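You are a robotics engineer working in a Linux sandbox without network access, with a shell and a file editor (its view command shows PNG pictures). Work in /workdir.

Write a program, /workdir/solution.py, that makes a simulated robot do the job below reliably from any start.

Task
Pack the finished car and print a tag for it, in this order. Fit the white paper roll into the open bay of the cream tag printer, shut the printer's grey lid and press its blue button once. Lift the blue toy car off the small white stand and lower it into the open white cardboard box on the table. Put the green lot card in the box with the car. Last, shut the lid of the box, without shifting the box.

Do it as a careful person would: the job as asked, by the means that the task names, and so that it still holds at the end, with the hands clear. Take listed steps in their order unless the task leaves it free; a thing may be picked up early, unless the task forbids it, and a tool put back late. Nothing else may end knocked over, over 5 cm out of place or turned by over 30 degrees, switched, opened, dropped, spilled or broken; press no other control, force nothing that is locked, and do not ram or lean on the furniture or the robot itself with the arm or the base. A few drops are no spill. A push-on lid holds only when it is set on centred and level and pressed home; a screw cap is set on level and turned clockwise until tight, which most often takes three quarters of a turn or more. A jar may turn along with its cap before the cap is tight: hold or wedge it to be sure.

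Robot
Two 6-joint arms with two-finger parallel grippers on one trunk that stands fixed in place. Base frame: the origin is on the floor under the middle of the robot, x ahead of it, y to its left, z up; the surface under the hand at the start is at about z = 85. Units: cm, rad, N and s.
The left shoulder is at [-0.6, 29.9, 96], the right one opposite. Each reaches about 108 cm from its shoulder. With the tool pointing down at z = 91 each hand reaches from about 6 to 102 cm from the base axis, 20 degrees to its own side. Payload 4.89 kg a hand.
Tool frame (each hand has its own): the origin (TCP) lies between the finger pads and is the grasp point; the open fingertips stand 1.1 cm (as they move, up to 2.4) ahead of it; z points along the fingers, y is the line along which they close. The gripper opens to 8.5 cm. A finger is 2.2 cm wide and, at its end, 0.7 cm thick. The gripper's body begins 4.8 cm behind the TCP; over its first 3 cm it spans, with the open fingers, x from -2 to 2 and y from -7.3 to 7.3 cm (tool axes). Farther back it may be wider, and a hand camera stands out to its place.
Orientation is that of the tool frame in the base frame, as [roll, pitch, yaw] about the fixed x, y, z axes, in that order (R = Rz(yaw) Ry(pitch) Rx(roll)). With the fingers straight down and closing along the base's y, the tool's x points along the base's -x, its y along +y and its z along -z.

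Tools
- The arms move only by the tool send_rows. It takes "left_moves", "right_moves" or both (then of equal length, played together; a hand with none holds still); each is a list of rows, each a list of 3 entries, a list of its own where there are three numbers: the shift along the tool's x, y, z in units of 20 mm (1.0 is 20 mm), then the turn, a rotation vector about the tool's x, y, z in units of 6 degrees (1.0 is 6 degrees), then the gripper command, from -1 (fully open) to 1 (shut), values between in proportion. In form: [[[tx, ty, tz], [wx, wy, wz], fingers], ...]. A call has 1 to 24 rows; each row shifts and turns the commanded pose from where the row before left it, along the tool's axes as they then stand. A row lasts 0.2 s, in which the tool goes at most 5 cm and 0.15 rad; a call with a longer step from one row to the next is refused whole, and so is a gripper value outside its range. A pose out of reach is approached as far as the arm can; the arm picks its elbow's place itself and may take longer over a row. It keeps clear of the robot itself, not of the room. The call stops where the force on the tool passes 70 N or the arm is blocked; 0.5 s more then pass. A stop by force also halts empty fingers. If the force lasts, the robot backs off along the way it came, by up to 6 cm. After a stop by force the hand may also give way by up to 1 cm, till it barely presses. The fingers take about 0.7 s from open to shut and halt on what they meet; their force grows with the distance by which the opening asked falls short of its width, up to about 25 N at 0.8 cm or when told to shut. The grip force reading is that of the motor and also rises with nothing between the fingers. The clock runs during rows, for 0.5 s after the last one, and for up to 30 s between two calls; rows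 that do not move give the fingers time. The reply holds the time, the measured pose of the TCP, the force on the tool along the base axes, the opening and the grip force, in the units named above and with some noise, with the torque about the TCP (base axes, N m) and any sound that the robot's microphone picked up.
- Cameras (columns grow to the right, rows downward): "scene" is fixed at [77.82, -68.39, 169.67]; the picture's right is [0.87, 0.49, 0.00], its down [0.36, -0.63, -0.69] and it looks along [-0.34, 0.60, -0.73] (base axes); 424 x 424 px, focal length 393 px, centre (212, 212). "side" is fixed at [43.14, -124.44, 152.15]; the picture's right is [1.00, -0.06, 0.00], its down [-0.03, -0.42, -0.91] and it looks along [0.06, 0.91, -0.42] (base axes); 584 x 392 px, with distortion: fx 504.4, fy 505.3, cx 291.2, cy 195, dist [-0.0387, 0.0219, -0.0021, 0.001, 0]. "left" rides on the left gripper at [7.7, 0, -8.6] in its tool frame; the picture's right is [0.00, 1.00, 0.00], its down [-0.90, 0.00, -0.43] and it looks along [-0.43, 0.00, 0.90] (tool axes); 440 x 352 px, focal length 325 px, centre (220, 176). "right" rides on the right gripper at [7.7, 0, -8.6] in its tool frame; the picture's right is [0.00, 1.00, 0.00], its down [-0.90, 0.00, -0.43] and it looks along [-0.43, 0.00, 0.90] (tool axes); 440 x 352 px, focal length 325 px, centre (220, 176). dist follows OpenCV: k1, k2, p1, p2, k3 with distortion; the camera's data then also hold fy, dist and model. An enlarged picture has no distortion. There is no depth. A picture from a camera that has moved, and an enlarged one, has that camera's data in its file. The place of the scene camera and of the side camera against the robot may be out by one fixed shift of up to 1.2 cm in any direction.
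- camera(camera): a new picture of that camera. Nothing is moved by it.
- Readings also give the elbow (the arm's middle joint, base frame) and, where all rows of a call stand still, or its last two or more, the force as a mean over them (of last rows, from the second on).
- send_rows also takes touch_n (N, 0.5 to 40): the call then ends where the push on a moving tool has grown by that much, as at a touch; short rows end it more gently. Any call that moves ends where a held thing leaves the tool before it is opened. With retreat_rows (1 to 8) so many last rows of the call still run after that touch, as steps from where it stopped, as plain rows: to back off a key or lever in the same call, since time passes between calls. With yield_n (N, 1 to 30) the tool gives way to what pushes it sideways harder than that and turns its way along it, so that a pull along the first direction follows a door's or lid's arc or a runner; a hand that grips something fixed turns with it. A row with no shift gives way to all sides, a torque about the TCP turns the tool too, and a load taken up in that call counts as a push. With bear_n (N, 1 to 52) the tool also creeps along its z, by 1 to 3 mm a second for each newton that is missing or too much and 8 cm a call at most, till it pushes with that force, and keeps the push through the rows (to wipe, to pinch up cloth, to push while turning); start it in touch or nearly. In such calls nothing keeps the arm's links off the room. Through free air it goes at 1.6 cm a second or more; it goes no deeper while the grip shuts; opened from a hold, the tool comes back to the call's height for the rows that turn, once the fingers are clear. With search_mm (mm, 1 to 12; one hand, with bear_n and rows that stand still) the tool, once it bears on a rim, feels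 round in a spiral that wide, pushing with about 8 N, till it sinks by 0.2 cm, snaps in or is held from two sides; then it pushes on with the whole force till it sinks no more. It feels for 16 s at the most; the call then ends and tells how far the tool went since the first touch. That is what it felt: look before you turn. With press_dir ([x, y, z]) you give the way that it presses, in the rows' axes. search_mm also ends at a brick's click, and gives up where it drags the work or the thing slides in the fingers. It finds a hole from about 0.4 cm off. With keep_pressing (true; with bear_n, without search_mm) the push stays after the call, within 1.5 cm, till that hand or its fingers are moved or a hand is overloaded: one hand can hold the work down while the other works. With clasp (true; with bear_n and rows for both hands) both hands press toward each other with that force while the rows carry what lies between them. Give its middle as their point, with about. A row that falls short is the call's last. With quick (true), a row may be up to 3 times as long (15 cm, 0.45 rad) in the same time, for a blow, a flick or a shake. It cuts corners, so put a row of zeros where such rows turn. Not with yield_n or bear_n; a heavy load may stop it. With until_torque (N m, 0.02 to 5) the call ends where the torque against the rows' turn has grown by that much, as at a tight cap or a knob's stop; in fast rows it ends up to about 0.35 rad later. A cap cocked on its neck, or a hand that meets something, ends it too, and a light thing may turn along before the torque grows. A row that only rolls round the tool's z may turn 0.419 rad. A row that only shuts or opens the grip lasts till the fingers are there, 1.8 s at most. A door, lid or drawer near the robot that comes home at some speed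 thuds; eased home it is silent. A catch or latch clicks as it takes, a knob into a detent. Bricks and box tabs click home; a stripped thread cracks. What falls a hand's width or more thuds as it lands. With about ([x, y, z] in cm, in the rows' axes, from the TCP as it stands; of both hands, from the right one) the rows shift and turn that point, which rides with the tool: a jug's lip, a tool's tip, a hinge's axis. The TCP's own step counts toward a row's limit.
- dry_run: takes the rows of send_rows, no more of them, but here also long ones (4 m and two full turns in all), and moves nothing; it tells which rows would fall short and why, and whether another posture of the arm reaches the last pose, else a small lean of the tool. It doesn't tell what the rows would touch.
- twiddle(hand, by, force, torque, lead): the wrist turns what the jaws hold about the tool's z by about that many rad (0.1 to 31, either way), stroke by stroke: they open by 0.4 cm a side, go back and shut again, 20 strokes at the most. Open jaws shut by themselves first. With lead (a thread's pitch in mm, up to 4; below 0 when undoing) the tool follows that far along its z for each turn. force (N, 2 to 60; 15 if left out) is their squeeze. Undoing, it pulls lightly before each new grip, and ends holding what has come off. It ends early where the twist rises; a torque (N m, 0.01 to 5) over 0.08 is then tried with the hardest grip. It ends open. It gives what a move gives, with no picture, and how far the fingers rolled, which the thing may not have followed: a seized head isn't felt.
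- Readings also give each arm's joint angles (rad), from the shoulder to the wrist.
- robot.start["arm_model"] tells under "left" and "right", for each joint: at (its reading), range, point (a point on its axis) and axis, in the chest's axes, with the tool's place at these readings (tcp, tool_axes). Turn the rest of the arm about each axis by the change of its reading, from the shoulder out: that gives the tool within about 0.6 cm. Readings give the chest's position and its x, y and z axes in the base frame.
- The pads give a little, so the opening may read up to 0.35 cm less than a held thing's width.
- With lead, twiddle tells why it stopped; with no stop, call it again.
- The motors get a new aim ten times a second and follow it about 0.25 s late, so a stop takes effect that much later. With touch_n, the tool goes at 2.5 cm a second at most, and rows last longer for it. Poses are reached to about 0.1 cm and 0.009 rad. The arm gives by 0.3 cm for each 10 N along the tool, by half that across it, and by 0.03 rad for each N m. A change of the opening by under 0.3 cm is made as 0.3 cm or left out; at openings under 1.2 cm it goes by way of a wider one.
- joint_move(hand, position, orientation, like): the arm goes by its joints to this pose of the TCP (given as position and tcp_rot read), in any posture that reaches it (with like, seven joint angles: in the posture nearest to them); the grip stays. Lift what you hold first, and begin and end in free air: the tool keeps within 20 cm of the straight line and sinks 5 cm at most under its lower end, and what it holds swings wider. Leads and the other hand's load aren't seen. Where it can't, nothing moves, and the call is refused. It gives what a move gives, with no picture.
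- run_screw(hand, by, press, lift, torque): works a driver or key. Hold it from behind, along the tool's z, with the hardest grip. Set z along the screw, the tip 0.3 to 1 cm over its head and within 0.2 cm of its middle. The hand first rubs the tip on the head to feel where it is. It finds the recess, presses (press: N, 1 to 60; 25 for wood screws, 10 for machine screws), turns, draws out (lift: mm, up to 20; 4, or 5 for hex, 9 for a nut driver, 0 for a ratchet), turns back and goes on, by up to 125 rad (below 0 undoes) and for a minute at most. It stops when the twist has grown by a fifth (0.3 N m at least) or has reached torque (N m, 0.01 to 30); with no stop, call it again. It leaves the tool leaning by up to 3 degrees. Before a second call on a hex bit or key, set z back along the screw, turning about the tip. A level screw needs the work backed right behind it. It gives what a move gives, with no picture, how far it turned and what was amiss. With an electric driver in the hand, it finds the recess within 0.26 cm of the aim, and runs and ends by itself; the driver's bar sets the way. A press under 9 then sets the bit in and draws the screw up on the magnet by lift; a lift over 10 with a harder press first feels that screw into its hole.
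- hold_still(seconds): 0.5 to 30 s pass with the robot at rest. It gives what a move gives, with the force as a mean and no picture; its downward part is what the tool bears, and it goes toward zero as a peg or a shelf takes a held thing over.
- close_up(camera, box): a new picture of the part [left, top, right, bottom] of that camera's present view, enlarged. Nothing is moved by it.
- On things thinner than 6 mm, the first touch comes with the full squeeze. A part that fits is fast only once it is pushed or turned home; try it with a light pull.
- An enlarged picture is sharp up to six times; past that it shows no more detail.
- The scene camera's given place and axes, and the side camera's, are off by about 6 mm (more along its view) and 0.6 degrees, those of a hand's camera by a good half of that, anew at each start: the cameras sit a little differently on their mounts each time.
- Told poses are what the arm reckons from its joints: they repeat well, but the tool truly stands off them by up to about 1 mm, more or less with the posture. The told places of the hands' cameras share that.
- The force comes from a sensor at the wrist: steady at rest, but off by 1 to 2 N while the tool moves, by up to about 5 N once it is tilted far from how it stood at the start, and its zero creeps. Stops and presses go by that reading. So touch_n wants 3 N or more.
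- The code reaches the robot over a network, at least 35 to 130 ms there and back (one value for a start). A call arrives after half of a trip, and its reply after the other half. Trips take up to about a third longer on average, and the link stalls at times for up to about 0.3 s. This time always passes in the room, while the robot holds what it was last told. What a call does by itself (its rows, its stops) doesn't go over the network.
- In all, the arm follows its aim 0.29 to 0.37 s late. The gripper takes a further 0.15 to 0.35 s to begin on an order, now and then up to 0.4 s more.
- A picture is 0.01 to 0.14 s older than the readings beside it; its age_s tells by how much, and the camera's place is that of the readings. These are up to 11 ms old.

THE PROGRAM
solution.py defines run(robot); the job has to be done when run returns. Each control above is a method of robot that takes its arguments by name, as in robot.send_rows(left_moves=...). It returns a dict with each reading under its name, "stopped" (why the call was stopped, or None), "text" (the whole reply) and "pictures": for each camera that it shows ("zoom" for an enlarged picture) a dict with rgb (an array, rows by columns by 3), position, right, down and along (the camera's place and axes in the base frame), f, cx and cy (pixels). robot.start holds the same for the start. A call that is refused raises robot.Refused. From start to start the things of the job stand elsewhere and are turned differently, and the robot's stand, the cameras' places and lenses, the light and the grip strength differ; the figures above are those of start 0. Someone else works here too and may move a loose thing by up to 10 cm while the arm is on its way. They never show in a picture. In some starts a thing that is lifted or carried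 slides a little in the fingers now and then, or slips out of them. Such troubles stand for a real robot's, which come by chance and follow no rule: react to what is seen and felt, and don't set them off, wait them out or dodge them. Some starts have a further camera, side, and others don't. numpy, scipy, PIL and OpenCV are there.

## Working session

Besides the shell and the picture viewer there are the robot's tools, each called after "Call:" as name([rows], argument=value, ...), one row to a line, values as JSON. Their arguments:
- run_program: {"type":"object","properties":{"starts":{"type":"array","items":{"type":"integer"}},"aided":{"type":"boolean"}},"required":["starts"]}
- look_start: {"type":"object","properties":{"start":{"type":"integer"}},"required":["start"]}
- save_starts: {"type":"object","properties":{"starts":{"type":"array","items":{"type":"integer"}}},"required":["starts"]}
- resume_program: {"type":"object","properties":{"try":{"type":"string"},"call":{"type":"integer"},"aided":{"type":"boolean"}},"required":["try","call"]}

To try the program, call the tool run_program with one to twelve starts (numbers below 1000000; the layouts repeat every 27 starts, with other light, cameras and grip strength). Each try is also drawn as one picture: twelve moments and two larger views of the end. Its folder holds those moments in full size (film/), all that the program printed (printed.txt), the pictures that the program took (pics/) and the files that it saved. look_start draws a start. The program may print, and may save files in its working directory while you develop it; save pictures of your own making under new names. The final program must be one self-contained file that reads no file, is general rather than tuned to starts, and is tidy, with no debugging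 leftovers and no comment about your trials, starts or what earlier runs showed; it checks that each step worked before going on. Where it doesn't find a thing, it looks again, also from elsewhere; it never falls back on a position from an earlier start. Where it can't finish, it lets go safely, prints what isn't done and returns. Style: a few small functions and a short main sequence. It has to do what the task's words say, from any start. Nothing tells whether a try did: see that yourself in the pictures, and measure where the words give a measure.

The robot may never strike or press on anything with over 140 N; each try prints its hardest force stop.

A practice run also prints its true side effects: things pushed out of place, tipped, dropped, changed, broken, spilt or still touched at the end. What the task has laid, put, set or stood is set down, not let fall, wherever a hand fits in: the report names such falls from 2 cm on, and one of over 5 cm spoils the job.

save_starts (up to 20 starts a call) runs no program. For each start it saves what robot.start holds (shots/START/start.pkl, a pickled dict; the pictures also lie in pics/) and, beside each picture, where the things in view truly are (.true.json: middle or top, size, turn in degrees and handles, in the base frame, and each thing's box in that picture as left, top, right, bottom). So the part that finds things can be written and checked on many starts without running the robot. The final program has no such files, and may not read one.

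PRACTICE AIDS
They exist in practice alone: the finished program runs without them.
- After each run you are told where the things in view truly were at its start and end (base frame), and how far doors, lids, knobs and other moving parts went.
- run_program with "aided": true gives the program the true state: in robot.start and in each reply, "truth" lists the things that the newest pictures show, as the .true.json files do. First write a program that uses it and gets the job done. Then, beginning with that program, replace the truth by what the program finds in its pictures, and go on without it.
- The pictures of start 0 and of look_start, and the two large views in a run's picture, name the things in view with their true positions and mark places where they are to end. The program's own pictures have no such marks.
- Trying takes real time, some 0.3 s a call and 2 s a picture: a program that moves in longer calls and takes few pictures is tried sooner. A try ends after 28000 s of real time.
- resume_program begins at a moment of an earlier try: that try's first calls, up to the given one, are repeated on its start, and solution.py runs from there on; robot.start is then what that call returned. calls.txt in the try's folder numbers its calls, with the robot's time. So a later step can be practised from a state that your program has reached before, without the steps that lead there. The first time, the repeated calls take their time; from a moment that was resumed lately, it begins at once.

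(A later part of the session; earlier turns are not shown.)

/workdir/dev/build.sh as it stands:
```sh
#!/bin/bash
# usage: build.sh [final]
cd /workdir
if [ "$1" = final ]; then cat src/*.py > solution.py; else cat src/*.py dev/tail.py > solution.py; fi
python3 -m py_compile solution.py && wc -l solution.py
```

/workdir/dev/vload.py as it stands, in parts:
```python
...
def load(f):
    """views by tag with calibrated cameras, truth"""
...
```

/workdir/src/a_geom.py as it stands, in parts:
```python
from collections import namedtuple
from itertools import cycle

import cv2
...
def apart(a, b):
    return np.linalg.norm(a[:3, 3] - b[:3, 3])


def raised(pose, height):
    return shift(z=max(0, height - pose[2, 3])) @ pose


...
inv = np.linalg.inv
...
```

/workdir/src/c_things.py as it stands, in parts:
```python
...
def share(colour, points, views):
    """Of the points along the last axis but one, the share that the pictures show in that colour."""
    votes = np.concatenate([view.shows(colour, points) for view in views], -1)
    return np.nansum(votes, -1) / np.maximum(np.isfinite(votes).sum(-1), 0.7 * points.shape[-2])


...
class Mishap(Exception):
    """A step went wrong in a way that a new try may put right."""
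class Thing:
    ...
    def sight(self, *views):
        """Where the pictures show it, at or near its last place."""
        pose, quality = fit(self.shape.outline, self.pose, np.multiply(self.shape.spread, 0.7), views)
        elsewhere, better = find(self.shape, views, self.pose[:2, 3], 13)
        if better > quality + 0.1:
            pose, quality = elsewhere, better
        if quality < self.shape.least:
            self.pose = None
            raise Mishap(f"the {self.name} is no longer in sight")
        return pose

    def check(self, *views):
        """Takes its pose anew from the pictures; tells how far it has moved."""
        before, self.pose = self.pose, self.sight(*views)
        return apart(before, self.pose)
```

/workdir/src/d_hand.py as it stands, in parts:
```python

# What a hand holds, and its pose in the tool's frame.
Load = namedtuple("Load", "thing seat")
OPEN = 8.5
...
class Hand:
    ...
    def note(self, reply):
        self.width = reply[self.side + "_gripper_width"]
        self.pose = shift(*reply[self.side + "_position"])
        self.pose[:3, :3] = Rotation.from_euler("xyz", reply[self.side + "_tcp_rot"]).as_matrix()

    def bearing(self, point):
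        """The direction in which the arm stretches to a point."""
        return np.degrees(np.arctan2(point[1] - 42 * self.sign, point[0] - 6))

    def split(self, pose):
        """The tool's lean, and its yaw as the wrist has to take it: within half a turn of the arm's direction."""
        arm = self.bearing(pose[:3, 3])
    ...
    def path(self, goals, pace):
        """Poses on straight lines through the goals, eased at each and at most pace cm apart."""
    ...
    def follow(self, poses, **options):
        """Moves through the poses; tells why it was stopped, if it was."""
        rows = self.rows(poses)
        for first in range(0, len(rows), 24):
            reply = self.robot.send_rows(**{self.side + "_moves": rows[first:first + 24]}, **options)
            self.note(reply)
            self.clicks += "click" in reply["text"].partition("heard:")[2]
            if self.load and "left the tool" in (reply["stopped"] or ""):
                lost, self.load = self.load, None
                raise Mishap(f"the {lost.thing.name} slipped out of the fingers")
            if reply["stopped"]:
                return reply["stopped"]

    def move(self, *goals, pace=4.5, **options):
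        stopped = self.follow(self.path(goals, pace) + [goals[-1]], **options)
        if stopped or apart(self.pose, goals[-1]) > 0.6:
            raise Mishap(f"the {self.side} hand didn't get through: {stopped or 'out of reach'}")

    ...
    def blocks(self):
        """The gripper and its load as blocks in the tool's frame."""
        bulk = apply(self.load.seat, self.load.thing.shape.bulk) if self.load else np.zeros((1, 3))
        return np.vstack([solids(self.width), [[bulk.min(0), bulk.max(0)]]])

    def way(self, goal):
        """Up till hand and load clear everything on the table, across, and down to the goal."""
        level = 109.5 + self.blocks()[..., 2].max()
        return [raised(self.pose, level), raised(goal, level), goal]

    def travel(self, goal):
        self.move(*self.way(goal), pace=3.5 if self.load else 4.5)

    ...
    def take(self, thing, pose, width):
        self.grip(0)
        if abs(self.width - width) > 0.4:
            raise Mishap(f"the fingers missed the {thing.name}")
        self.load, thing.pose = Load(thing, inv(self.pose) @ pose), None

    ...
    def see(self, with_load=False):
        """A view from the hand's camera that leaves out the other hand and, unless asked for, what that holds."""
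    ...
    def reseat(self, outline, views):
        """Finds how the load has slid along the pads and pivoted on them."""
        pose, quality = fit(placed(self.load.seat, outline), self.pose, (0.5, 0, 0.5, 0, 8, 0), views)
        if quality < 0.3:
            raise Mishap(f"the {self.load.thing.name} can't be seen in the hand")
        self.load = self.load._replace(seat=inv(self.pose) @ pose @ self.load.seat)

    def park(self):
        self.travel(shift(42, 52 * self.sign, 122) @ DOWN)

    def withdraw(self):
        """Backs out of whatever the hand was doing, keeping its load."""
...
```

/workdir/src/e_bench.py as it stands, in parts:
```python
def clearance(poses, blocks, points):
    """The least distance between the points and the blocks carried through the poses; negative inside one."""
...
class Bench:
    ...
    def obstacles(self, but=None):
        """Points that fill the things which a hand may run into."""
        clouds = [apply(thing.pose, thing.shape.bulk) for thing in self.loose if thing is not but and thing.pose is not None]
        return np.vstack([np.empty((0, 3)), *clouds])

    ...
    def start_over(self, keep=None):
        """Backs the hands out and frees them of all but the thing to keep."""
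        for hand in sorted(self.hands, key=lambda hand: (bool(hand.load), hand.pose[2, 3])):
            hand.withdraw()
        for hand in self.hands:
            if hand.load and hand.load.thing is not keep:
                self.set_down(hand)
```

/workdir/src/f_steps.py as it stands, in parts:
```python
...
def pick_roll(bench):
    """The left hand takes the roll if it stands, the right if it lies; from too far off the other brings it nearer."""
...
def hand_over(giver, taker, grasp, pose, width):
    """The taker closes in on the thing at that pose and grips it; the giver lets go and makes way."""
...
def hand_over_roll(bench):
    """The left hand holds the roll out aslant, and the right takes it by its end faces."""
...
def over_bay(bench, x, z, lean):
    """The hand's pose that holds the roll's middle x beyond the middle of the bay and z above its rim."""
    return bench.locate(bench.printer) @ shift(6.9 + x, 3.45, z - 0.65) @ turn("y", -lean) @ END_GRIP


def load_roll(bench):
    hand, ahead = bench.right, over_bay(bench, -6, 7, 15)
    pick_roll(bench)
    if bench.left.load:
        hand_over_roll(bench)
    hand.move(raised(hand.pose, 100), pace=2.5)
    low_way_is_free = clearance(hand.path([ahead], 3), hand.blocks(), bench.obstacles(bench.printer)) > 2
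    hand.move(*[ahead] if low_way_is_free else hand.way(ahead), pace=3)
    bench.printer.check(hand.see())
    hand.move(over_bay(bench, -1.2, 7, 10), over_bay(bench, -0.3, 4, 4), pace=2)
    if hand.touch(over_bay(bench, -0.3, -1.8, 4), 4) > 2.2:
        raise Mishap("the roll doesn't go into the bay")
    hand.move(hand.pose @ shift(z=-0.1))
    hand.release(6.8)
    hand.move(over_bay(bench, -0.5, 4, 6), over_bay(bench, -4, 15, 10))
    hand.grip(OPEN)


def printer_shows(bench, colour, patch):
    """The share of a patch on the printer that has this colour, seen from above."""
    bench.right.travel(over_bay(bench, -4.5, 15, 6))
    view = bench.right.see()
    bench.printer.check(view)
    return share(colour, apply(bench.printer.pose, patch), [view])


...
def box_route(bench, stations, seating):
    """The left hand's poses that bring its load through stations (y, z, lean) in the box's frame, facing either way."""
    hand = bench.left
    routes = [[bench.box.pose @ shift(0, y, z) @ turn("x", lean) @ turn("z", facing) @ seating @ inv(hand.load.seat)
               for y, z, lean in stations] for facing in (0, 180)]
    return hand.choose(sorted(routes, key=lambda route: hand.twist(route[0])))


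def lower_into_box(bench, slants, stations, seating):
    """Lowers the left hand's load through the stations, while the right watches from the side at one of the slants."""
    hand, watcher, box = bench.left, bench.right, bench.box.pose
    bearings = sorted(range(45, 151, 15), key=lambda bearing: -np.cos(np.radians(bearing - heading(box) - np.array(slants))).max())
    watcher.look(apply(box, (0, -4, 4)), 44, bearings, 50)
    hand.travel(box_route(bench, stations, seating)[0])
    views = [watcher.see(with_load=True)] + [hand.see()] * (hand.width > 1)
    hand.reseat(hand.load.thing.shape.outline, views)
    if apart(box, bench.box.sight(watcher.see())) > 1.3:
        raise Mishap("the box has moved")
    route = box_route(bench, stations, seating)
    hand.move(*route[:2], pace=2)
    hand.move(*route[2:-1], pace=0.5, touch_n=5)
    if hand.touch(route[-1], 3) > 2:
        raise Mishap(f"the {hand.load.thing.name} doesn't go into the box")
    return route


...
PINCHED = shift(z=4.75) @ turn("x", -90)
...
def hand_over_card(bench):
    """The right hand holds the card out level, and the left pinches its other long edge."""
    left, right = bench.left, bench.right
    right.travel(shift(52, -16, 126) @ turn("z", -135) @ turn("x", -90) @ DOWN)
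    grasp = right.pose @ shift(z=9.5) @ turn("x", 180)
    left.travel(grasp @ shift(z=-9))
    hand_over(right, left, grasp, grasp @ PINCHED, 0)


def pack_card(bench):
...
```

```bash
cd /workdir && python3 - <<'E'
p='src/f_steps.py'; s=open(p).read()
a=s.index('    views = [watcher.see(with_load=True)] +'); b=s.index('    hand.move(*route[2:-1]')
s=s[:a]+'''    hand.reseat(hand.load.thing.shape.outline, [hand.see(), watcher.see(with_load=True)])
    route = box_route(bench, stations, seating)
    for station in route[:2]:
        hand.move(station, pace=2)
        if apart(box, bench.box.sight(watcher.see())) > 1.3:
            raise Mishap("the box has moved")
'''+s[b:]
open(p,'w').write(s)
E
dev/build.sh
```

```text
1061 solution.py
```

Call:
run_program(starts=[13,14,25], aided=true)

```text
start 13: the program ran to its end; ended at 568 s after 270 calls; force stops 0; side effects: none; picture: runs/023_start13/film.png
truly, at the start (base frame, cm): tag roll middle [44.2, -6.0, 88.0], turned 7.0 degrees; printer lid middle [89.1, -30.5, 98.4], turned to 80.0 degrees (shut 0.0, open 105.0); print button middle [77.5, -33.9, 93.5], slid to -0.0 (shut 0.0, open 0.3); toy car middle [58.7, 29.2, 91.5], turned -35.0 degrees; toy box middle [38.5, 21.0, 89.3], turned 127.0 degrees; lot card middle [39.0, -42.0, 91.7], turned -90.0 degrees; box lid middle [33.2, 17.1, 99.8], turned to 100.0 degrees (shut 0.0, open 150.0); direction switch middle [61.6, -16.5, 103.9], slid to -0.5 (shut -0.5, open 0.5); cordless screwdriver middle [63.5, -16.5, 97.5], turned -90.0 degrees; bonnet screw middle [56.8, 26.5, 92.3], turned -35.0 degrees; car roof middle [56.0, 11.5, 85.3], turned -80.0 degrees; front right wheel middle [52.9, 27.3, 89.7], turned to 0.0 degrees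 (shut 0.0, open 360.0); start button middle [61.9, 1.5, 88.7], slid to -0.0 (shut 0.0, open 0.3); car roof middle [59.7, 30.6, 94.1], turned -35.0 degrees; roof screw middle [60.1, 31.2, 94.2], turned -35.0 degrees; stop button middle [61.9, -4.5, 88.7], slid to -0.0 (shut 0.0, open 0.3)
truly, at the end (base frame, cm): tag roll middle [84.2, -30.5, 89.3], turned 0.0 degrees; printer lid middle [85.1, -30.5, 93.9], turned to -0.0 degrees (shut 0.0, open 105.0); print button middle [77.5, -33.9, 93.5], slid to -0.0 (shut 0.0, open 0.3); toy car middle [38.9, 21.5, 88.9], turned -143.0 degrees; toy box middle [38.7, 21.2, 89.3], turned 127.0 degrees; lot card middle [35.5, 19.0, 89.0], turned -53.0 degrees; box lid middle [39.2, 21.5, 93.6], turned to -0.0 degrees (shut 0.0, open 150.0); tape measure middle [39.0, -42.0, 88.3], turned -90.0 degrees; bench scale tare button middle [54.9, -59.0, 86.9], slid to -0.0 (shut 0.0, open 0.2); bench scale middle [63.5, -53.5, 85.9], turned -90.0 degrees; front right wheel middle [38.9, 27.6, 87.1], turned to 1.3 degrees (shut 0.0, open 360.0); car roof middle [39.9, 20.1, 91.5], turned -143.0 degrees; spare wheel middle [55.7, -30.3, 86.0], turned -47.0 degrees; roof screw middle [40.3, 19.6, 91.6], turned -143.0 degrees; spare wheel middle [59.1, -32.2, 86.0], turned -71.0 degrees
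truly, parts that move: printer lid turns from 0 (shut) to 105 (open) degrees: 80 at the start, -0 to 80 on the way, -0 at the end; print button slides from 0 (shut) to 3 (open) mm: -0 at the start, -0 to 2.4 on the way, -0 at the end; box lid turns from 0 (shut) to 150 (open) degrees: 100 at the start, -0 to 101 on the way, -0 at the end; direction switch slides from -5 (shut) to 5 (open) mm: -5 at the start, -5 to -5 on the way, -5 at the end; front right wheel turns from 0 (shut) to 360 (open) degrees: 0 at the start, 0 to 1.3 on the way, 1.3 at the end; start button slides from 0 (shut) to 3 (open) mm: -0 at the start, -0 to -0 on the way, -0 at the end; stop button slides from 0 (shut) to 3 (open) mm: -0 at the start, -0 to -0 on the way, -0 at the end; rear right wheel turns from 0 (shut) to 360 (open) degrees: 0 at the start, -6.4 to 0 on the way, -5.8 at the end
45 Trouble: the printer is no longer in sight
81 Trouble: the roll is no longer in sight
218 Trouble: the right hand didn't get through: out of reach
219 Trouble: the right hand didn't get through: out of reach
270 All done.

start 14: the program ran to its end; ended at 659 s after 297 calls; force stops 0; side effects: card broken; card was dropped, not set down; lot card was let fall 39 cm into its place; picture: runs/023_start14/film.png
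truly, at the start (base frame, cm): tag roll middle [43.4, -4.2, 88.0], turned 14.0 degrees; printer roll bay top [84.4, -20.5, 86.4], turned -90.0 degrees; printer lid middle [89.1, -20.5, 98.4], turned to 80.0 degrees (shut 0.0, open 105.0); print button middle [77.5, -23.9, 93.5], slid to -0.0 (shut 0.0, open 0.3); toy car middle [58.7, 39.2, 91.5], turned -35.0 degrees; toy box middle [36.5, 18.6, 89.3], turned -94.0 degrees; lot card middle [39.0, -32.0, 91.7], turned -90.0 degrees; box lid middle [43.1, 18.2, 99.8], turned to 100.0 degrees (shut 0.0, open 150.0); direction switch middle [61.6, -6.5, 103.9], slid to -0.5 (shut -0.5, open 0.5); cordless screwdriver middle [63.5, -6.5, 97.5], turned -90.0 degrees; tape measure middle [39.0, -32.0, 88.3], turned -90.0 degrees; spare wheel middle [55.7, -20.3, 86.0], turned -47.0 degrees; spare wheel middle [59.1, -22.2, 86.0], turned -71.0 degrees; start button middle [61.9, 11.5, 88.7], slid to -0.0 (shut 0.0, open 0.3); parts tray middle [57.5, -19.5, 86.8], turned -88.0 degrees; spare wheel middle [55.8, -16.5, 86.0], turned -82.0 degrees
truly, at the end (base frame, cm): tag roll middle [84.0, -20.6, 89.2], turned 0.0 degrees; printer lid middle [85.1, -20.5, 93.9], turned to -0.0 degrees (shut 0.0, open 105.0); print button middle [77.5, -23.9, 93.5], slid to -0.0 (shut 0.0, open 0.3); toy car middle [36.0, 18.8, 88.9], turned 176.0 degrees; toy box middle [36.4, 18.6, 89.3], turned -94.0 degrees; lot card middle [44.8, 2.0, 85.0], turned 103.0 degrees; box lid middle [43.0, 18.2, 99.8], turned to 100.4 degrees (shut 0.0, open 150.0); bench scale tare button middle [54.9, -49.0, 86.9], slid to -0.0 (shut 0.0, open 0.2); tape measure middle [39.0, -32.0, 88.3], turned -90.0 degrees; bench scale middle [63.5, -43.5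, 85.9], turned -90.0 degrees; bonnet screw middle [36.2, 22.1, 89.7], turned 176.0 degrees
truly, parts that move: printer lid turns from 0 (shut) to 105 (open) degrees: 80 at the start, -0 to 80 on the way, -0 at the end; print button slides from 0 (shut) to 3 (open) mm: -0 at the start, -0 to 2.5 on the way, -0 at the end; box lid turns from 0 (shut) to 150 (open) degrees: 100 at the start, 100 to 100.4 on the way, 100.4 at the end; direction switch slides from -5 (shut) to 5 (open) mm: -5 at the start, -5 to -5 on the way, -5 at the end; start button slides from 0 (shut) to 3 (open) mm: -0 at the start, -0 to -0 on the way, -0 at the end; rear right wheel turns from 0 (shut) to 360 (open) degrees: 0 at the start, -0.3 to 0 on the way, -0.3 at the end; front right wheel turns from 0 (shut) to 360 (open) degrees: 0 at the start, -0.3 to 0 on the way, -0.3 at the end; rear left wheel turns from 0 (shut) to 360 (open) degrees: 0 at the start, -0.2 to 0.4 on the way, -0.2 at the end
143 Trouble: the right hand didn't get through: stopped in row 7 (left hand): the held thing left the tool; the co
165 Trouble: the card can't be seen in the hand
189 Trouble: the card can't be seen in the hand
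213 Trouble: the card can't be seen in the hand
291 Trouble: the card lies too low to be pinched
297 Not done: put the card in the box; shut the box

start 25: the program ran to its end; ended at 514 s after 262 calls; force stops 0; side effects: none; picture: runs/023_start25/film.png
truly, at the start (base frame, cm): tag roll middle [42.5, -9.9, 88.0], turned -11.0 degrees; printer lid middle [89.1, -20.5, 98.4], turned to 80.0 degrees (shut 0.0, open 105.0); print button middle [77.5, -23.9, 93.5], slid to -0.0 (shut 0.0, open 0.3); toy car middle [58.7, 39.2, 91.5], turned -35.0 degrees; toy box middle [42.0, 28.8, 89.3], turned -80.0 degrees; lot card middle [38.9, -32.0, 91.7], turned -90.0 degrees; box lid middle [48.5, 30.0, 99.8], turned to 100.0 degrees (shut 0.0, open 150.0); direction switch middle [61.5, -6.5, 103.9], slid to -0.5 (shut -0.5, open 0.5); cordless screwdriver middle [63.5, -6.5, 97.5], turned -90.0 degrees; bonnet screw middle [56.8, 36.5, 92.3], turned -35.0 degrees; car roof middle [59.7, 40.6, 94.1], turned -35.0 degrees; roof screw middle [60.1, 41.2, 94.2], turned -35.0 degrees; front right wheel middle [52.9, 37.3, 89.7], turned to 0.0 degrees (shut 0.0, open 360.0); front left wheel middle [58.9, 33.1, 89.7], turned to 0.0 degrees (shut 0.0, open 360.0); spare wheel middle [55.7, -20.3, 86.0], turned -47.0 degrees; tape measure middle [39.0, -32.0, 88.3], turned -90.0 degrees
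truly, at the end (base frame, cm): tag roll middle [40.0, 0.1, 87.8], turned 90.0 degrees; printer lid middle [89.1, -20.5, 98.4], turned to 80.0 degrees (shut 0.0, open 105.0); print button middle [77.5, -23.9, 93.5], slid to -0.0 (shut 0.0, open 0.3); toy car middle [58.7, 39.2, 91.5], turned -35.0 degrees; toy box middle [42.0, 28.8, 89.3], turned -80.0 degrees; lot card middle [38.9, -32.0, 91.7], turned -90.0 degrees; box lid middle [48.5, 30.0, 99.8], turned to 100.0 degrees (shut 0.0, open 150.0); car roof middle [59.7, 40.6, 94.1], turned -35.0 degrees; roof screw middle [60.1, 41.2, 94.2], turned -35.0 degrees; bonnet screw middle [56.8, 36.5, 92.3], turned -35.0 degrees; rear right wheel middle [58.6, 45.5, 89.7], turned to 0.0 degrees (shut 0.0, open 360.0); front right wheel middle [52.9, 37.3, 89.7], turned to 0.0 degrees (shut 0.0, open 360.0); bench scale tare button middle [54.9, -49.0, 86.9], slid to -0.0 (shut 0.0, open 0.2); tape measure middle [39.0, -32.0, 88.3], turned -90.0 degrees; rear left wheel middle [64.6, 41.3, 89.7], turned to 0.0 degrees (shut 0.0, open 360.0); front left wheel middle [58.9, 33.1, 89.7], turned to 0.0 degrees (shut 0.0, open 360.0)
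truly, parts that move: printer lid turns from 0 (shut) to 105 (open) degrees: 80 at the start, 80 to 80 on the way, 80 at the end; print button slides from 0 (shut) to 3 (open) mm: -0 at the start, -0 to -0 on the way, -0 at the end; box lid turns from 0 (shut) to 150 (open) degrees: 100 at the start, 100 to 100 on the way, 100 at the end; direction switch slides from -5 (shut) to 5 (open) mm: -5 at the start, -5 to -5 on the way, -5 at the end; front right wheel turns from 0 (shut) to 360 (open) degrees: 0 at the start, 0 to 0 on the way, 0 at the end; front left wheel turns from 0 (shut) to 360 (open) degrees: 0 at the start, 0 to 0 on the way, 0 at the end; rear right wheel turns from 0 (shut) to 360 (open) degrees: 0 at the start, 0 to 0 on the way, 0 at the end; rear left wheel turns from 0 (shut) to 360 (open) degrees: 0 at the start, 0 to 0 on the way, 0 at the end
41 Trouble: the printer is no longer in sight
79 Trouble: the roll is no longer in sight
114 Trouble: the printer is no longer in sight
158 Trouble: the printer is no longer in sight
202 Trouble: the printer is no longer in sight
246 Trouble: the printer is no longer in sight
262 Not done: fit the roll into the printer; shut the printer's lid; print the tag; lower the car into the box; pu
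```

```bash
cd /workdir && echo 14; awk -F'[][]' '$2>=118 && $2<=166' runs/023_start14/log.txt | cut -c1-200; echo 13; awk -F'[][]' '($2>=30 && $2<=130) || ($2>=200 && $2<=250)' runs/023_start13/log.txt | grep -v "find \(car\|card\|box\|screw\)" | cut -c1-200; sed -n 134,146p runs/023_start14/calls.txt
```

```text
14
[122] check (other 0.89) card q 0.89 at [ 38.98 -32.02  91.83] 90 err [ 0.02 -0.02  0.13] -0.1
[126] check (other 0.78) card q 0.87 at [ 39.02 -31.98  91.72] 89 err [-0.02  0.02  0.02] -0.5
[128] t=275.2 TRUTH lot card [38.4, -31.8, 92.3] by 0.9 yaw -92.0 tilt 21 now None
[129] t=277.9 SEAT lot card right [ 0.11 -0.06  5.  ] z 102.3 tilt 21 w 0.05 
[137] t=305.4 SEAT lot card left [ 0.13 -0.05  4.53] z 125.9 tilt 0 w 0.05 
[142] t=323.6 SEAT lot card left [ 4.27 -0.08 -2.45] z 125.6 tilt 1 w 0.05 SLID
[143] t=325.8 SEAT lot card left [ 8.15  0.47 -7.04] z 126.5 tilt 26 w 0.0 SLID
[143] t=325.8 send_rows stopped=stopped in row 7 (left hand): the held thing left the tool [] w=0.0,8.53
[143] PRINT Trouble: the right hand didn't get through: stopped in row 7 (left hand): the held thing left the tool; the commanded pose is now the measured one
[144] t=331.4 SEAT lot card left [  7.69 -41.04  -8.12] z 85.0 tilt 180 w 0.0 SLID
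[144] t=331.4 send_rows stopped= ['heard: thud'] w=0.0,8.53
[147] t=340.7 SEAT lot card left [  7.87 -17.99  40.57] z 85.0 tilt 180 w 0.0 SLID
[148] t=345.9 SEAT lot card left [ -2.74 -50.16  37.22] z 85.0 tilt 180 w 0.0 SLID
[151] t=352.3 SEAT lot card left [ -1.77 -15.71  31.87] z 85.0 tilt 180 w 0.0 SLID
[152] check (other 0.50) box q 0.53 at [42.13 18.35 93.7 ] -94 err [-0.15  0.14 -0.  ] 0.1
[154] t=358.3 SEAT lot card left [-15.7   -8.97  33.08] z 85.0 tilt 180 w 0.0 SLID
[155] t=363.9 SEAT lot card left [-18.12  15.74  24.13] z 85.0 tilt 180 w 0.0 SLID
[157] check (other 0.60) box q 0.60 at [42.   17.98 93.7 ] -94 err [ 0.23  0.03 -0.  ] 0.5
[157] BOXMEAN2 lid 100.0 true 100.4 box q 0.00 at [42.07 18.17 93.7 ] -94 err [ 0.04  0.08 -0.  ] 0.3
[163] t=378.4 SEAT lot card left [-16.07   3.99  28.81] z 85.0 tilt 180 w 0.0 SLID
[165] reseat card q 0.30 by [0. 0. 0.] pivot -0.0 middle err [ 16.11  -4.   -24.07] tilt 70 true 180
[165] PRINT Trouble: the card can't be seen in the hand
13
[31] t=49.6 SEAT tag roll left [0.02 0.01 2.53] z 113.1 tilt 39 w 5.77 
[35] reseat roll q 0.51 by [-0.16  0.    0.06] pivot -0.1 middle err [-0.16 -0.02  0.14] tilt 45 true 46
[39] t=65.3 SEAT tag roll right [-0.    0.03  2.74] z 97.9 tilt 46 w 6.0 
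[45] lost printer 0.3708101612652919 0.3714564123819041
[45] PRINT Trouble: the printer is no longer in sight
[50] room 10 of 22 8.17
[54] touch short 0.1
[55] t=103.5 TRUTH tag roll [39.9, -6.9, 87.9] by 3.5 yaw 90.0 tilt 90 now None
[73] find roll q 0.34 at [73.72  0.65 90.59] 0 err [33.82  7.55 -0.31] 0.0
[73] find lying q 0.52 at [39.97 -7.07 87.29] 90 err [-0.17 -0.07 -0.61] -0.1
[73] find printer q 0.74 at [ 77.42 -34.11  94.13] -0 err [-0.08 -0.21  0.23] -0.1
[75] check (other 0.77) printer q 0.77 at [ 77.52 -34.01  94.09] -0 err [ 0.02 -0.11  0.19] -0.3
[75] share pale 0.0
[76] room 2 of 2 9.24
[79] check (other 0.63) lying q 0.63 at [40.05 -6.98 88.09] 90 err [-0.08 -0.15  0.19] 0.2
[81] lost roll 0.4373622105039399 0.31848885108684666
[81] PRINT Trouble: the roll is no longer in sight
[89] check (other 0.76) printer q 0.76 at [ 77.54 -34.    94.03] -0 err [ 0.04 -0.1   0.13] -0.2
[89] share pale 0.0
[103] find roll q 0.36 at [ 88.26 -12.22  98.26] 0 err [48.36 -5.32  7.36] 0.0
[103] find lying q 0.55 at [40.   -6.99 87.11] 92 err [-0.09 -0.1  -0.79] 2.2
[104] room 2 of 2 9.22
[107] check (other 0.60) lying q 0.60 at [40.05 -7.01 88.11] 90 err [-0.11 -0.15  0.21] 0.5
[109] check (other 0.26) lying q 0.48 at [39.98 -7.04 87.94] 91 err [-0.14 -0.08  0.04] 0.6
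[112] t=205.2 SEAT tag roll right [-0.16  0.11  2.86] z 97.2 tilt 90 w 6.0 
[115] check (other 0.40) printer q 0.40 at [ 77.56 -33.99  93.93] -1 err [ 0.06 -0.09  0.03] -0.8
[117] t=220.8 send_rows stopped=stopped in row 15 (right hand): TOUCH [] w=8.53,6.0
[117] touch short 1.14
[119] t=223.3 TRUTH tag roll [84.2, -30.5, 89.3] by 50.2 yaw 0.0 tilt 90 now None
[123] check (other 0.76) printer q 0.76 at [ 77.53 -34.02  94.03] -0 err [ 0.03 -0.12  0.13] -0.3
[123] share pale 1.0
[123] == shut_printer t 228.6 cpu 9.1
[127] t=242.4 TRUTH printer lid [85.2, -30.5, 94.8] by 5.3 yaw None tilt None now 12.0
[128] t=244.6 TRUTH printer lid [85.1, -30.5, 93.9] by 0.9 yaw None tilt None now -0.0
[128] t=244.6 send_rows stopped=stopped in row 8 (right hand): TOUCH ['heard: click'] w=8.53,0.0
[128] touch short 0.92
[202] check (other 0.53) card q 0.86 at [ 39.07 -42.01  91.75] 89 err [0.01 0.07 0.05] -0.6
[204] t=405.6 TRUTH lot card [38.6, -41.9, 92.2] by 0.6 yaw -90.0 tilt 21 now None
[205] t=408.1 SEAT lot card right [0.27 0.02 4.85] z 102.2 tilt 21 w 0.03 
[213] t=435.3 SEAT lot card left [ 0.17 -0.02  4.65] z 125.9 tilt 1 w 0.03 
[218] PRINT Trouble: the right hand didn't get through: out of reach
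[219] PRINT Trouble: the right hand didn't get through: out of reach
[227] check (other 0.56) box q 0.56 at [34.08 17.64 93.7 ] 127 err [-0.05  0.09 -0.  ] -0.4
[232] check (other 0.48) box q 0.48 at [33.9  17.66 93.7 ] 127 err [ 0.08  0.22 -0.  ] -0.3
[232] BOXMEAN2 lid 100.0 true 100.9 box q 0.00 at [33.99 17.65 93.7 ] 127 err [ 0.02  0.15 -0.  ] -0.4
[240] reseat card q 0.61 by [-0.08  0.   -0.15] pivot 0.9 middle err [-0.22  0.01 -0.14] tilt 70 true 110
[243] lower_into_box (other 0.52) box q 0.52 at [34.19 17.63 93.7 ] 128 err [-0.12  0.01 -0.  ] 0.5
[245] lower_into_box (other 0.44) box q 0.44 at [34.25 17.73 93.7 ] 128 err [-0.07 -0.1  -0.  ] 0.9
[247] touch short 0.09
[248] t=516.6 TRUTH lot card [35.5, 19.0, 89.0] by 61.1 yaw -53.0 tilt 108 now None
134 298.2 s send_rows
135 301.6 s send_rows
136 303.6 s send_rows
137 305.4 s send_rows
138 307.1 s send_rows
139 312.7 s send_rows
140 317.9 s send_rows
141 318.0 s dry_run
142 323.6 s send_rows
143 325.8 s send_rows
144 331.4 s send_rows
145 334.1 s send_rows
146 335.1 s send_rows
```

```bash
cd /workdir && python3 - <<'E'
p='src/a_geom.py'; s=open(p).read()
s=s.replace("from itertools import cycle\n","from contextlib import suppress\nfrom itertools import cycle\n")
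open(p,'w').write(s)

p='src/c_things.py'; s=open(p).read()
s=s.replace('''        if better > quality + 0.1:
            pose, quality = elsewhere, better
        if quality < self.shape.least:
''','''        if better > max(quality + 0.1, self.shape.least):
            return elsewhere
        if quality < 0.8 * self.shape.least:
''')
open(p,'w').write(s)

p='src/d_hand.py'; s=open(p).read()
s=s.replace('''# What a hand holds, and its pose in the tool's frame.
Load = namedtuple("Load", "thing seat")''','''# What a hand holds, its pose in the tool's frame and its width between the fingers.
Load = namedtuple("Load", "thing seat width")''')
s=s.replace('''        self.pose[:3, :3] = Rotation.from_euler("xyz", reply[self.side + "_tcp_rot"]).as_matrix()
''','''        self.pose[:3, :3] = Rotation.from_euler("xyz", reply[self.side + "_tcp_rot"]).as_matrix()

    def mind_load(self, reply):
        slipped = f"({self.side} hand): the held thing left" in (reply["stopped"] or "")
        if self.load and (slipped or reply[self.side + "_gripper_width"] < self.load.width - 1):
            lost, self.load = self.load, None
            raise Mishap(f"the {lost.thing.name} slipped out of the fingers")
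''')
s=s.replace('''            if self.load and "left the tool" in (reply["stopped"] or ""):
                lost, self.load = self.load, None
                raise Mishap(f"the {lost.thing.name} slipped out of the fingers")
''','''            self.mind_load(reply)
            self.other.mind_load(reply)
''')
s=s.replace("Load(thing, inv(self.pose) @ pose), None","Load(thing, inv(self.pose) @ pose, width), None")
open(p,'w').write(s)

p='src/e_bench.py'; s=open(p).read()
s=s.replace('''        for hand in sorted(self.hands, key=lambda hand: (bool(hand.load), hand.pose[2, 3])):
            hand.withdraw()
''','''        first, second = sorted(self.hands, key=lambda hand: (bool(hand.load), hand.pose[2, 3]))
        with suppress(Mishap):
            first.withdraw()
        second.withdraw()
        first.withdraw()
''')
open(p,'w').write(s)

p='src/f_steps.py'; s=open(p).read()
a=s.index('def load_roll'); b=s.index('    hand.move(over_bay(bench, -1.2')
s=s[:a]+'''def look_at_printer(bench):
    bench.right.travel(over_bay(bench, -4.5, 15, 6))
    view = bench.right.see()
    bench.printer.check(view)
    return view


def load_roll(bench):
    hand = bench.right
    look_at_printer(bench)
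    hand.park()
    pick_roll(bench)
    if bench.left.load:
        hand_over_roll(bench)
    hand.move(raised(hand.pose, 100), pace=2.5)
    ahead = over_bay(bench, -6, 7, 15)
    low_way_is_free = clearance(hand.path([ahead], 3), hand.blocks(), bench.obstacles(bench.printer)) > 2
    hand.move(*[ahead] if low_way_is_free else hand.way(ahead), pace=3)
'''+s[b:]
s=s.replace('''    bench.right.travel(over_bay(bench, -4.5, 15, 6))
    view = bench.right.see()
    bench.printer.check(view)
    return share(colour''','''    view = look_at_printer(bench)
    return share(colour''')
s=s.replace('''    hand_over(right, left, grasp, grasp @ PINCHED, 0)
''','''    hand_over(right, left, grasp, grasp @ PINCHED, 0)
    left.park()
''')
open(p,'w').write(s)
E
dev/build.sh
```

```text
1078 solution.py
```

Call:
run_program(starts=[14,25,15], aided=true)

```text
start 14: the program ran to its end; ended at 424 s after 185 calls; force stops 0; side effects: none; picture: runs/024_start14/film.png
truly, at the start (base frame, cm): tag roll middle [43.4, -4.2, 88.0], turned 14.0 degrees; printer roll bay top [84.4, -20.5, 86.4], turned -90.0 degrees; printer lid middle [89.1, -20.5, 98.4], turned to 80.0 degrees (shut 0.0, open 105.0); print button middle [77.5, -23.9, 93.5], slid to -0.0 (shut 0.0, open 0.3); toy car middle [58.7, 39.2, 91.5], turned -35.0 degrees; toy box middle [36.5, 18.6, 89.3], turned -94.0 degrees; lot card middle [39.0, -32.0, 91.7], turned -90.0 degrees; box lid middle [43.1, 18.2, 99.8], turned to 100.0 degrees (shut 0.0, open 150.0); direction switch middle [61.6, -6.5, 103.9], slid to -0.5 (shut -0.5, open 0.5); cordless screwdriver middle [63.5, -6.5, 97.5], turned -90.0 degrees; tape measure middle [39.0, -32.0, 88.3], turned -90.0 degrees; spare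 wheel middle [55.7, -20.3, 86.0], turned -47.0 degrees; spare wheel middle [59.1, -22.2, 86.0], turned -71.0 degrees; start button middle [61.9, 11.5, 88.7], slid to -0.0 (shut 0.0, open 0.3); parts tray middle [57.5, -19.5, 86.8], turned -88.0 degrees; spare wheel middle [55.8, -16.5, 86.0], turned -82.0 degrees
truly, at the end (base frame, cm): tag roll middle [84.1, -20.5, 89.3], turned -2.0 degrees; printer lid middle [85.1, -20.5, 93.9], turned to -0.0 degrees (shut 0.0, open 105.0); print button middle [77.5, -23.9, 93.5], slid to -0.0 (shut 0.0, open 0.3); toy car middle [35.8, 18.7, 88.9], turned 175.0 degrees; toy box middle [36.3, 18.6, 89.3], turned -94.0 degrees; lot card middle [40.0, 18.4, 88.9], turned -95.0 degrees; box lid middle [35.7, 18.6, 93.6], turned to -0.0 degrees (shut 0.0, open 150.0); bench scale tare button middle [54.9, -49.0, 86.9], slid to -0.0 (shut 0.0, open 0.2); tape measure middle [39.0, -32.0, 88.3], turned -90.0 degrees; bench scale middle [63.5, -43.5, 85.9], turned -90.0 degrees
truly, parts that move: printer lid turns from 0 (shut) to 105 (open) degrees: 80 at the start, -0 to 80 on the way, -0 at the end; print button slides from 0 (shut) to 3 (open) mm: -0 at the start, -0 to 2.4 on the way, -0 at the end; box lid turns from 0 (shut) to 150 (open) degrees: 100 at the start, -0 to 100.4 on the way, -0 at the end; direction switch slides from -5 (shut) to 5 (open) mm: -5 at the start, -5 to -5 on the way, -5 at the end; start button slides from 0 (shut) to 3 (open) mm: -0 at the start, -0 to -0 on the way, -0 at the end; rear right wheel turns from 0 (shut) to 360 (open) degrees: 0 at the start, 0 to 1.2 on the way, 1.2 at the end; front right wheel turns from 0 (shut) to 360 (open) degrees: 0 at the start, 0 to 1.2 on the way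, 1.2 at the end; rear left wheel turns from 0 (shut) to 360 (open) degrees: 0 at the start, 0 to 1.5 on the way, 1.4 at the end
185 All done.

start 25: the program ran to its end; ended at 400 s after 186 calls; force stops 0; side effects: none; picture: runs/024_start25/film.png
truly, at the start (base frame, cm): tag roll middle [42.5, -9.9, 88.0], turned -11.0 degrees; printer lid middle [89.1, -20.5, 98.4], turned to 80.0 degrees (shut 0.0, open 105.0); print button middle [77.5, -23.9, 93.5], slid to -0.0 (shut 0.0, open 0.3); toy car middle [58.7, 39.2, 91.5], turned -35.0 degrees; toy box middle [42.0, 28.8, 89.3], turned -80.0 degrees; lot card middle [38.9, -32.0, 91.7], turned -90.0 degrees; box lid middle [48.5, 30.0, 99.8], turned to 100.0 degrees (shut 0.0, open 150.0); direction switch middle [61.5, -6.5, 103.9], slid to -0.5 (shut -0.5, open 0.5); cordless screwdriver middle [63.5, -6.5, 97.5], turned -90.0 degrees; bonnet screw middle [56.8, 36.5, 92.3], turned -35.0 degrees; car roof middle [59.7, 40.6, 94.1], turned -35.0 degrees; roof screw middle [60.1, 41.2, 94.2], turned -35.0 degrees; front right wheel middle [52.9, 37.3, 89.7], turned to 0.0 degrees (shut 0.0, open 360.0); front left wheel middle [58.9, 33.1, 89.7], turned to 0.0 degrees (shut 0.0, open 360.0); spare wheel middle [55.7, -20.3, 86.0], turned -47.0 degrees; tape measure middle [39.0, -32.0, 88.3], turned -90.0 degrees
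truly, at the end (base frame, cm): tag roll middle [84.4, -20.6, 89.3], turned -1.0 degrees; printer lid middle [85.1, -20.5, 93.9], turned to -0.0 degrees (shut 0.0, open 105.0); print button middle [77.5, -23.9, 93.5], slid to -0.0 (shut 0.0, open 0.3); toy car middle [41.5, 28.5, 88.9], turned 11.0 degrees; toy box middle [41.8, 28.8, 89.3], turned -80.0 degrees; lot card middle [45.6, 29.5, 89.0], turned -79.0 degrees; box lid middle [41.3, 28.7, 93.6], turned to -0.0 degrees (shut 0.0, open 150.0); roof screw middle [41.1, 30.8, 91.6], turned 11.0 degrees; car roof middle [41.2, 30.2, 91.5], turned 11.0 degrees; bench scale tare button middle [54.9, -49.0, 86.9], slid to -0.0 (shut 0.0, open 0.2); tape measure middle [39.0, -32.0, 88.3], turned -90.0 degrees; rear right wheel middle [36.9, 32.8, 87.1], turned to -10.2 degrees (shut 0.0, open 360.0); bench scale middle [63.5, -43.5, 85.9], turned -90.0 degrees
truly, parts that move: printer lid turns from 0 (shut) to 105 (open) degrees: 80 at the start, -0 to 80 on the way, -0 at the end; print button slides from 0 (shut) to 3 (open) mm: -0 at the start, -0 to 2.4 on the way, -0 at the end; box lid turns from 0 (shut) to 150 (open) degrees: 100 at the start, -0 to 100.7 on the way, -0 at the end; direction switch slides from -5 (shut) to 5 (open) mm: -5 at the start, -5 to -5 on the way, -5 at the end; front right wheel turns from 0 (shut) to 360 (open) degrees: 0 at the start, 0 to 3.4 on the way, 3 at the end; front left wheel turns from 0 (shut) to 360 (open) degrees: 0 at the start, 0 to 1.1 on the way, 0.7 at the end; rear right wheel turns from 0 (shut) to 360 (open) degrees: 0 at the start, -10.2 to 0 on the way, -10.2 at the end; rear left wheel turns from 0 (shut) to 360 (open) degrees: 0 at the start, 0 to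 1.1 on the way, 0.7 at the end
186 All done.

start 15: the program ran to its end; ended at 714 s after 352 calls; force stops 0; side effects: none; picture: runs/024_start15/film.png
truly, at the start (base frame, cm): tag roll middle [47.4, -8.5, 88.0], turned 156.0 degrees; printer lid middle [94.1, -20.5, 98.4], turned to 80.0 degrees (shut 0.0, open 105.0); print button middle [82.5, -23.9, 93.5], slid to -0.0 (shut 0.0, open 0.3); toy car middle [63.7, 39.2, 91.5], turned -35.0 degrees; toy box middle [46.4, 22.1, 89.3], turned -89.0 degrees; lot card middle [43.9, -32.0, 91.7], turned -90.0 degrees; box lid middle [53.0, 22.2, 99.8], turned to 100.0 degrees (shut 0.0, open 150.0); direction switch middle [66.5, -6.5, 103.9], slid to -0.5 (shut -0.5, open 0.5); cordless screwdriver middle [68.5, -6.5, 97.5], turned -90.0 degrees; tape measure middle [44.0, -32.0, 88.3], turned -90.0 degrees; car roof middle [61.0, 21.4, 85.3], turned -80.0 degrees; start button middle [66.9, 11.5, 88.7], slid to -0.0 (shut 0.0, open 0.3); spare wheel middle [60.8, -16.5, 86.0], turned -82.0 degrees; spare screw middle [58.0, -5.6, 85.8], turned -130.0 degrees; parts tray middle [58.2, -5.0, 86.2], turned -92.0 degrees; spare wheel middle [60.7, -20.3, 86.0], turned -47.0 degrees
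truly, at the end (base frame, cm): tag roll middle [89.4, -20.6, 89.2], turned 178.0 degrees; printer lid middle [90.1, -20.5, 93.9], turned to -0.0 degrees (shut 0.0, open 105.0); print button middle [82.5, -23.9, 93.5], slid to -0.0 (shut 0.0, open 0.3); toy car middle [45.4, 22.2, 88.9], turned 179.0 degrees; toy box middle [45.7, 22.1, 89.3], turned -90.0 degrees; lot card middle [49.6, 22.3, 88.9], turned -90.0 degrees; box lid middle [45.1, 22.1, 93.6], turned to -0.0 degrees (shut 0.0, open 150.0); tape measure middle [44.0, -32.0, 88.3], turned -90.0 degrees; bench scale tare button middle [59.9, -49.0, 86.9], slid to -0.0 (shut 0.0, open 0.2); front right wheel middle [49.1, 27.1, 87.1], turned to -1.6 degrees (shut 0.0, open 360.0); car roof middle [45.3, 20.5, 91.5], turned 179.0 degrees; roof screw middle [45.3, 19.8, 91.6], turned 179.0 degrees
truly, parts that move: printer lid turns from 0 (shut) to 105 (open) degrees: 80 at the start, -0 to 80 on the way, -0 at the end; print button slides from 0 (shut) to 3 (open) mm: -0 at the start, -0 to 2.4 on the way, -0 at the end; box lid turns from 0 (shut) to 150 (open) degrees: 100 at the start, -0 to 101.7 on the way, -0 at the end; direction switch slides from -5 (shut) to 5 (open) mm: -5 at the start, -5 to -5 on the way, -5 at the end; start button slides from 0 (shut) to 3 (open) mm: -0 at the start, -0 to -0 on the way, -0 at the end; front right wheel turns from 0 (shut) to 360 (open) degrees: 0 at the start, -2.8 to 0.4 on the way, -1.6 at the end; rear right wheel turns from 0 (shut) to 360 (open) degrees: 0 at the start, -2.9 to 0.3 on the way, -1.8 at the end; bench scale tare button slides from 0 (shut) to 2 (open) mm: -0 at the start, -0 to -0 on the way, -0 at the end
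29 Trouble: the roll slipped out of the fingers
118 Trouble: the car slipped out of the fingers
352 Not done: shut the box
```

```bash
cd /workdir && ls && ls runs | tail -20 && wc -l src/*.py && cat dev/lg.sh
```

```text
__pycache__
data
dev
old
pics
runs
shots
solution.py
src
start0
view
019_start17
019_start7
019_start8
020_start15
020_start17
020_start7
020_start8
021_start0
022_start1
022_start10
022_start11
022_start2
022_start3
022_start4
023_start13
023_start14
023_start25
024_start14
024_start15
024_start25
   56 src/a_geom.py
  148 src/b_vision.py
  132 src/c_things.py
  173 src/d_hand.py
   82 src/e_bench.py
  314 src/f_steps.py
  905 total
#!/bin/bash
# usage: lg.sh RUN [pattern]  - brief log of each start
for d in /workdir/runs/$1_start*; do echo "### $(basename $d)"; grep -v "^ *\(File\|~\|\^\|_run\|step\|raise\|Traceback\)" $d/log.txt | grep -E "${2:-.}" | cut -c1-190; done
```

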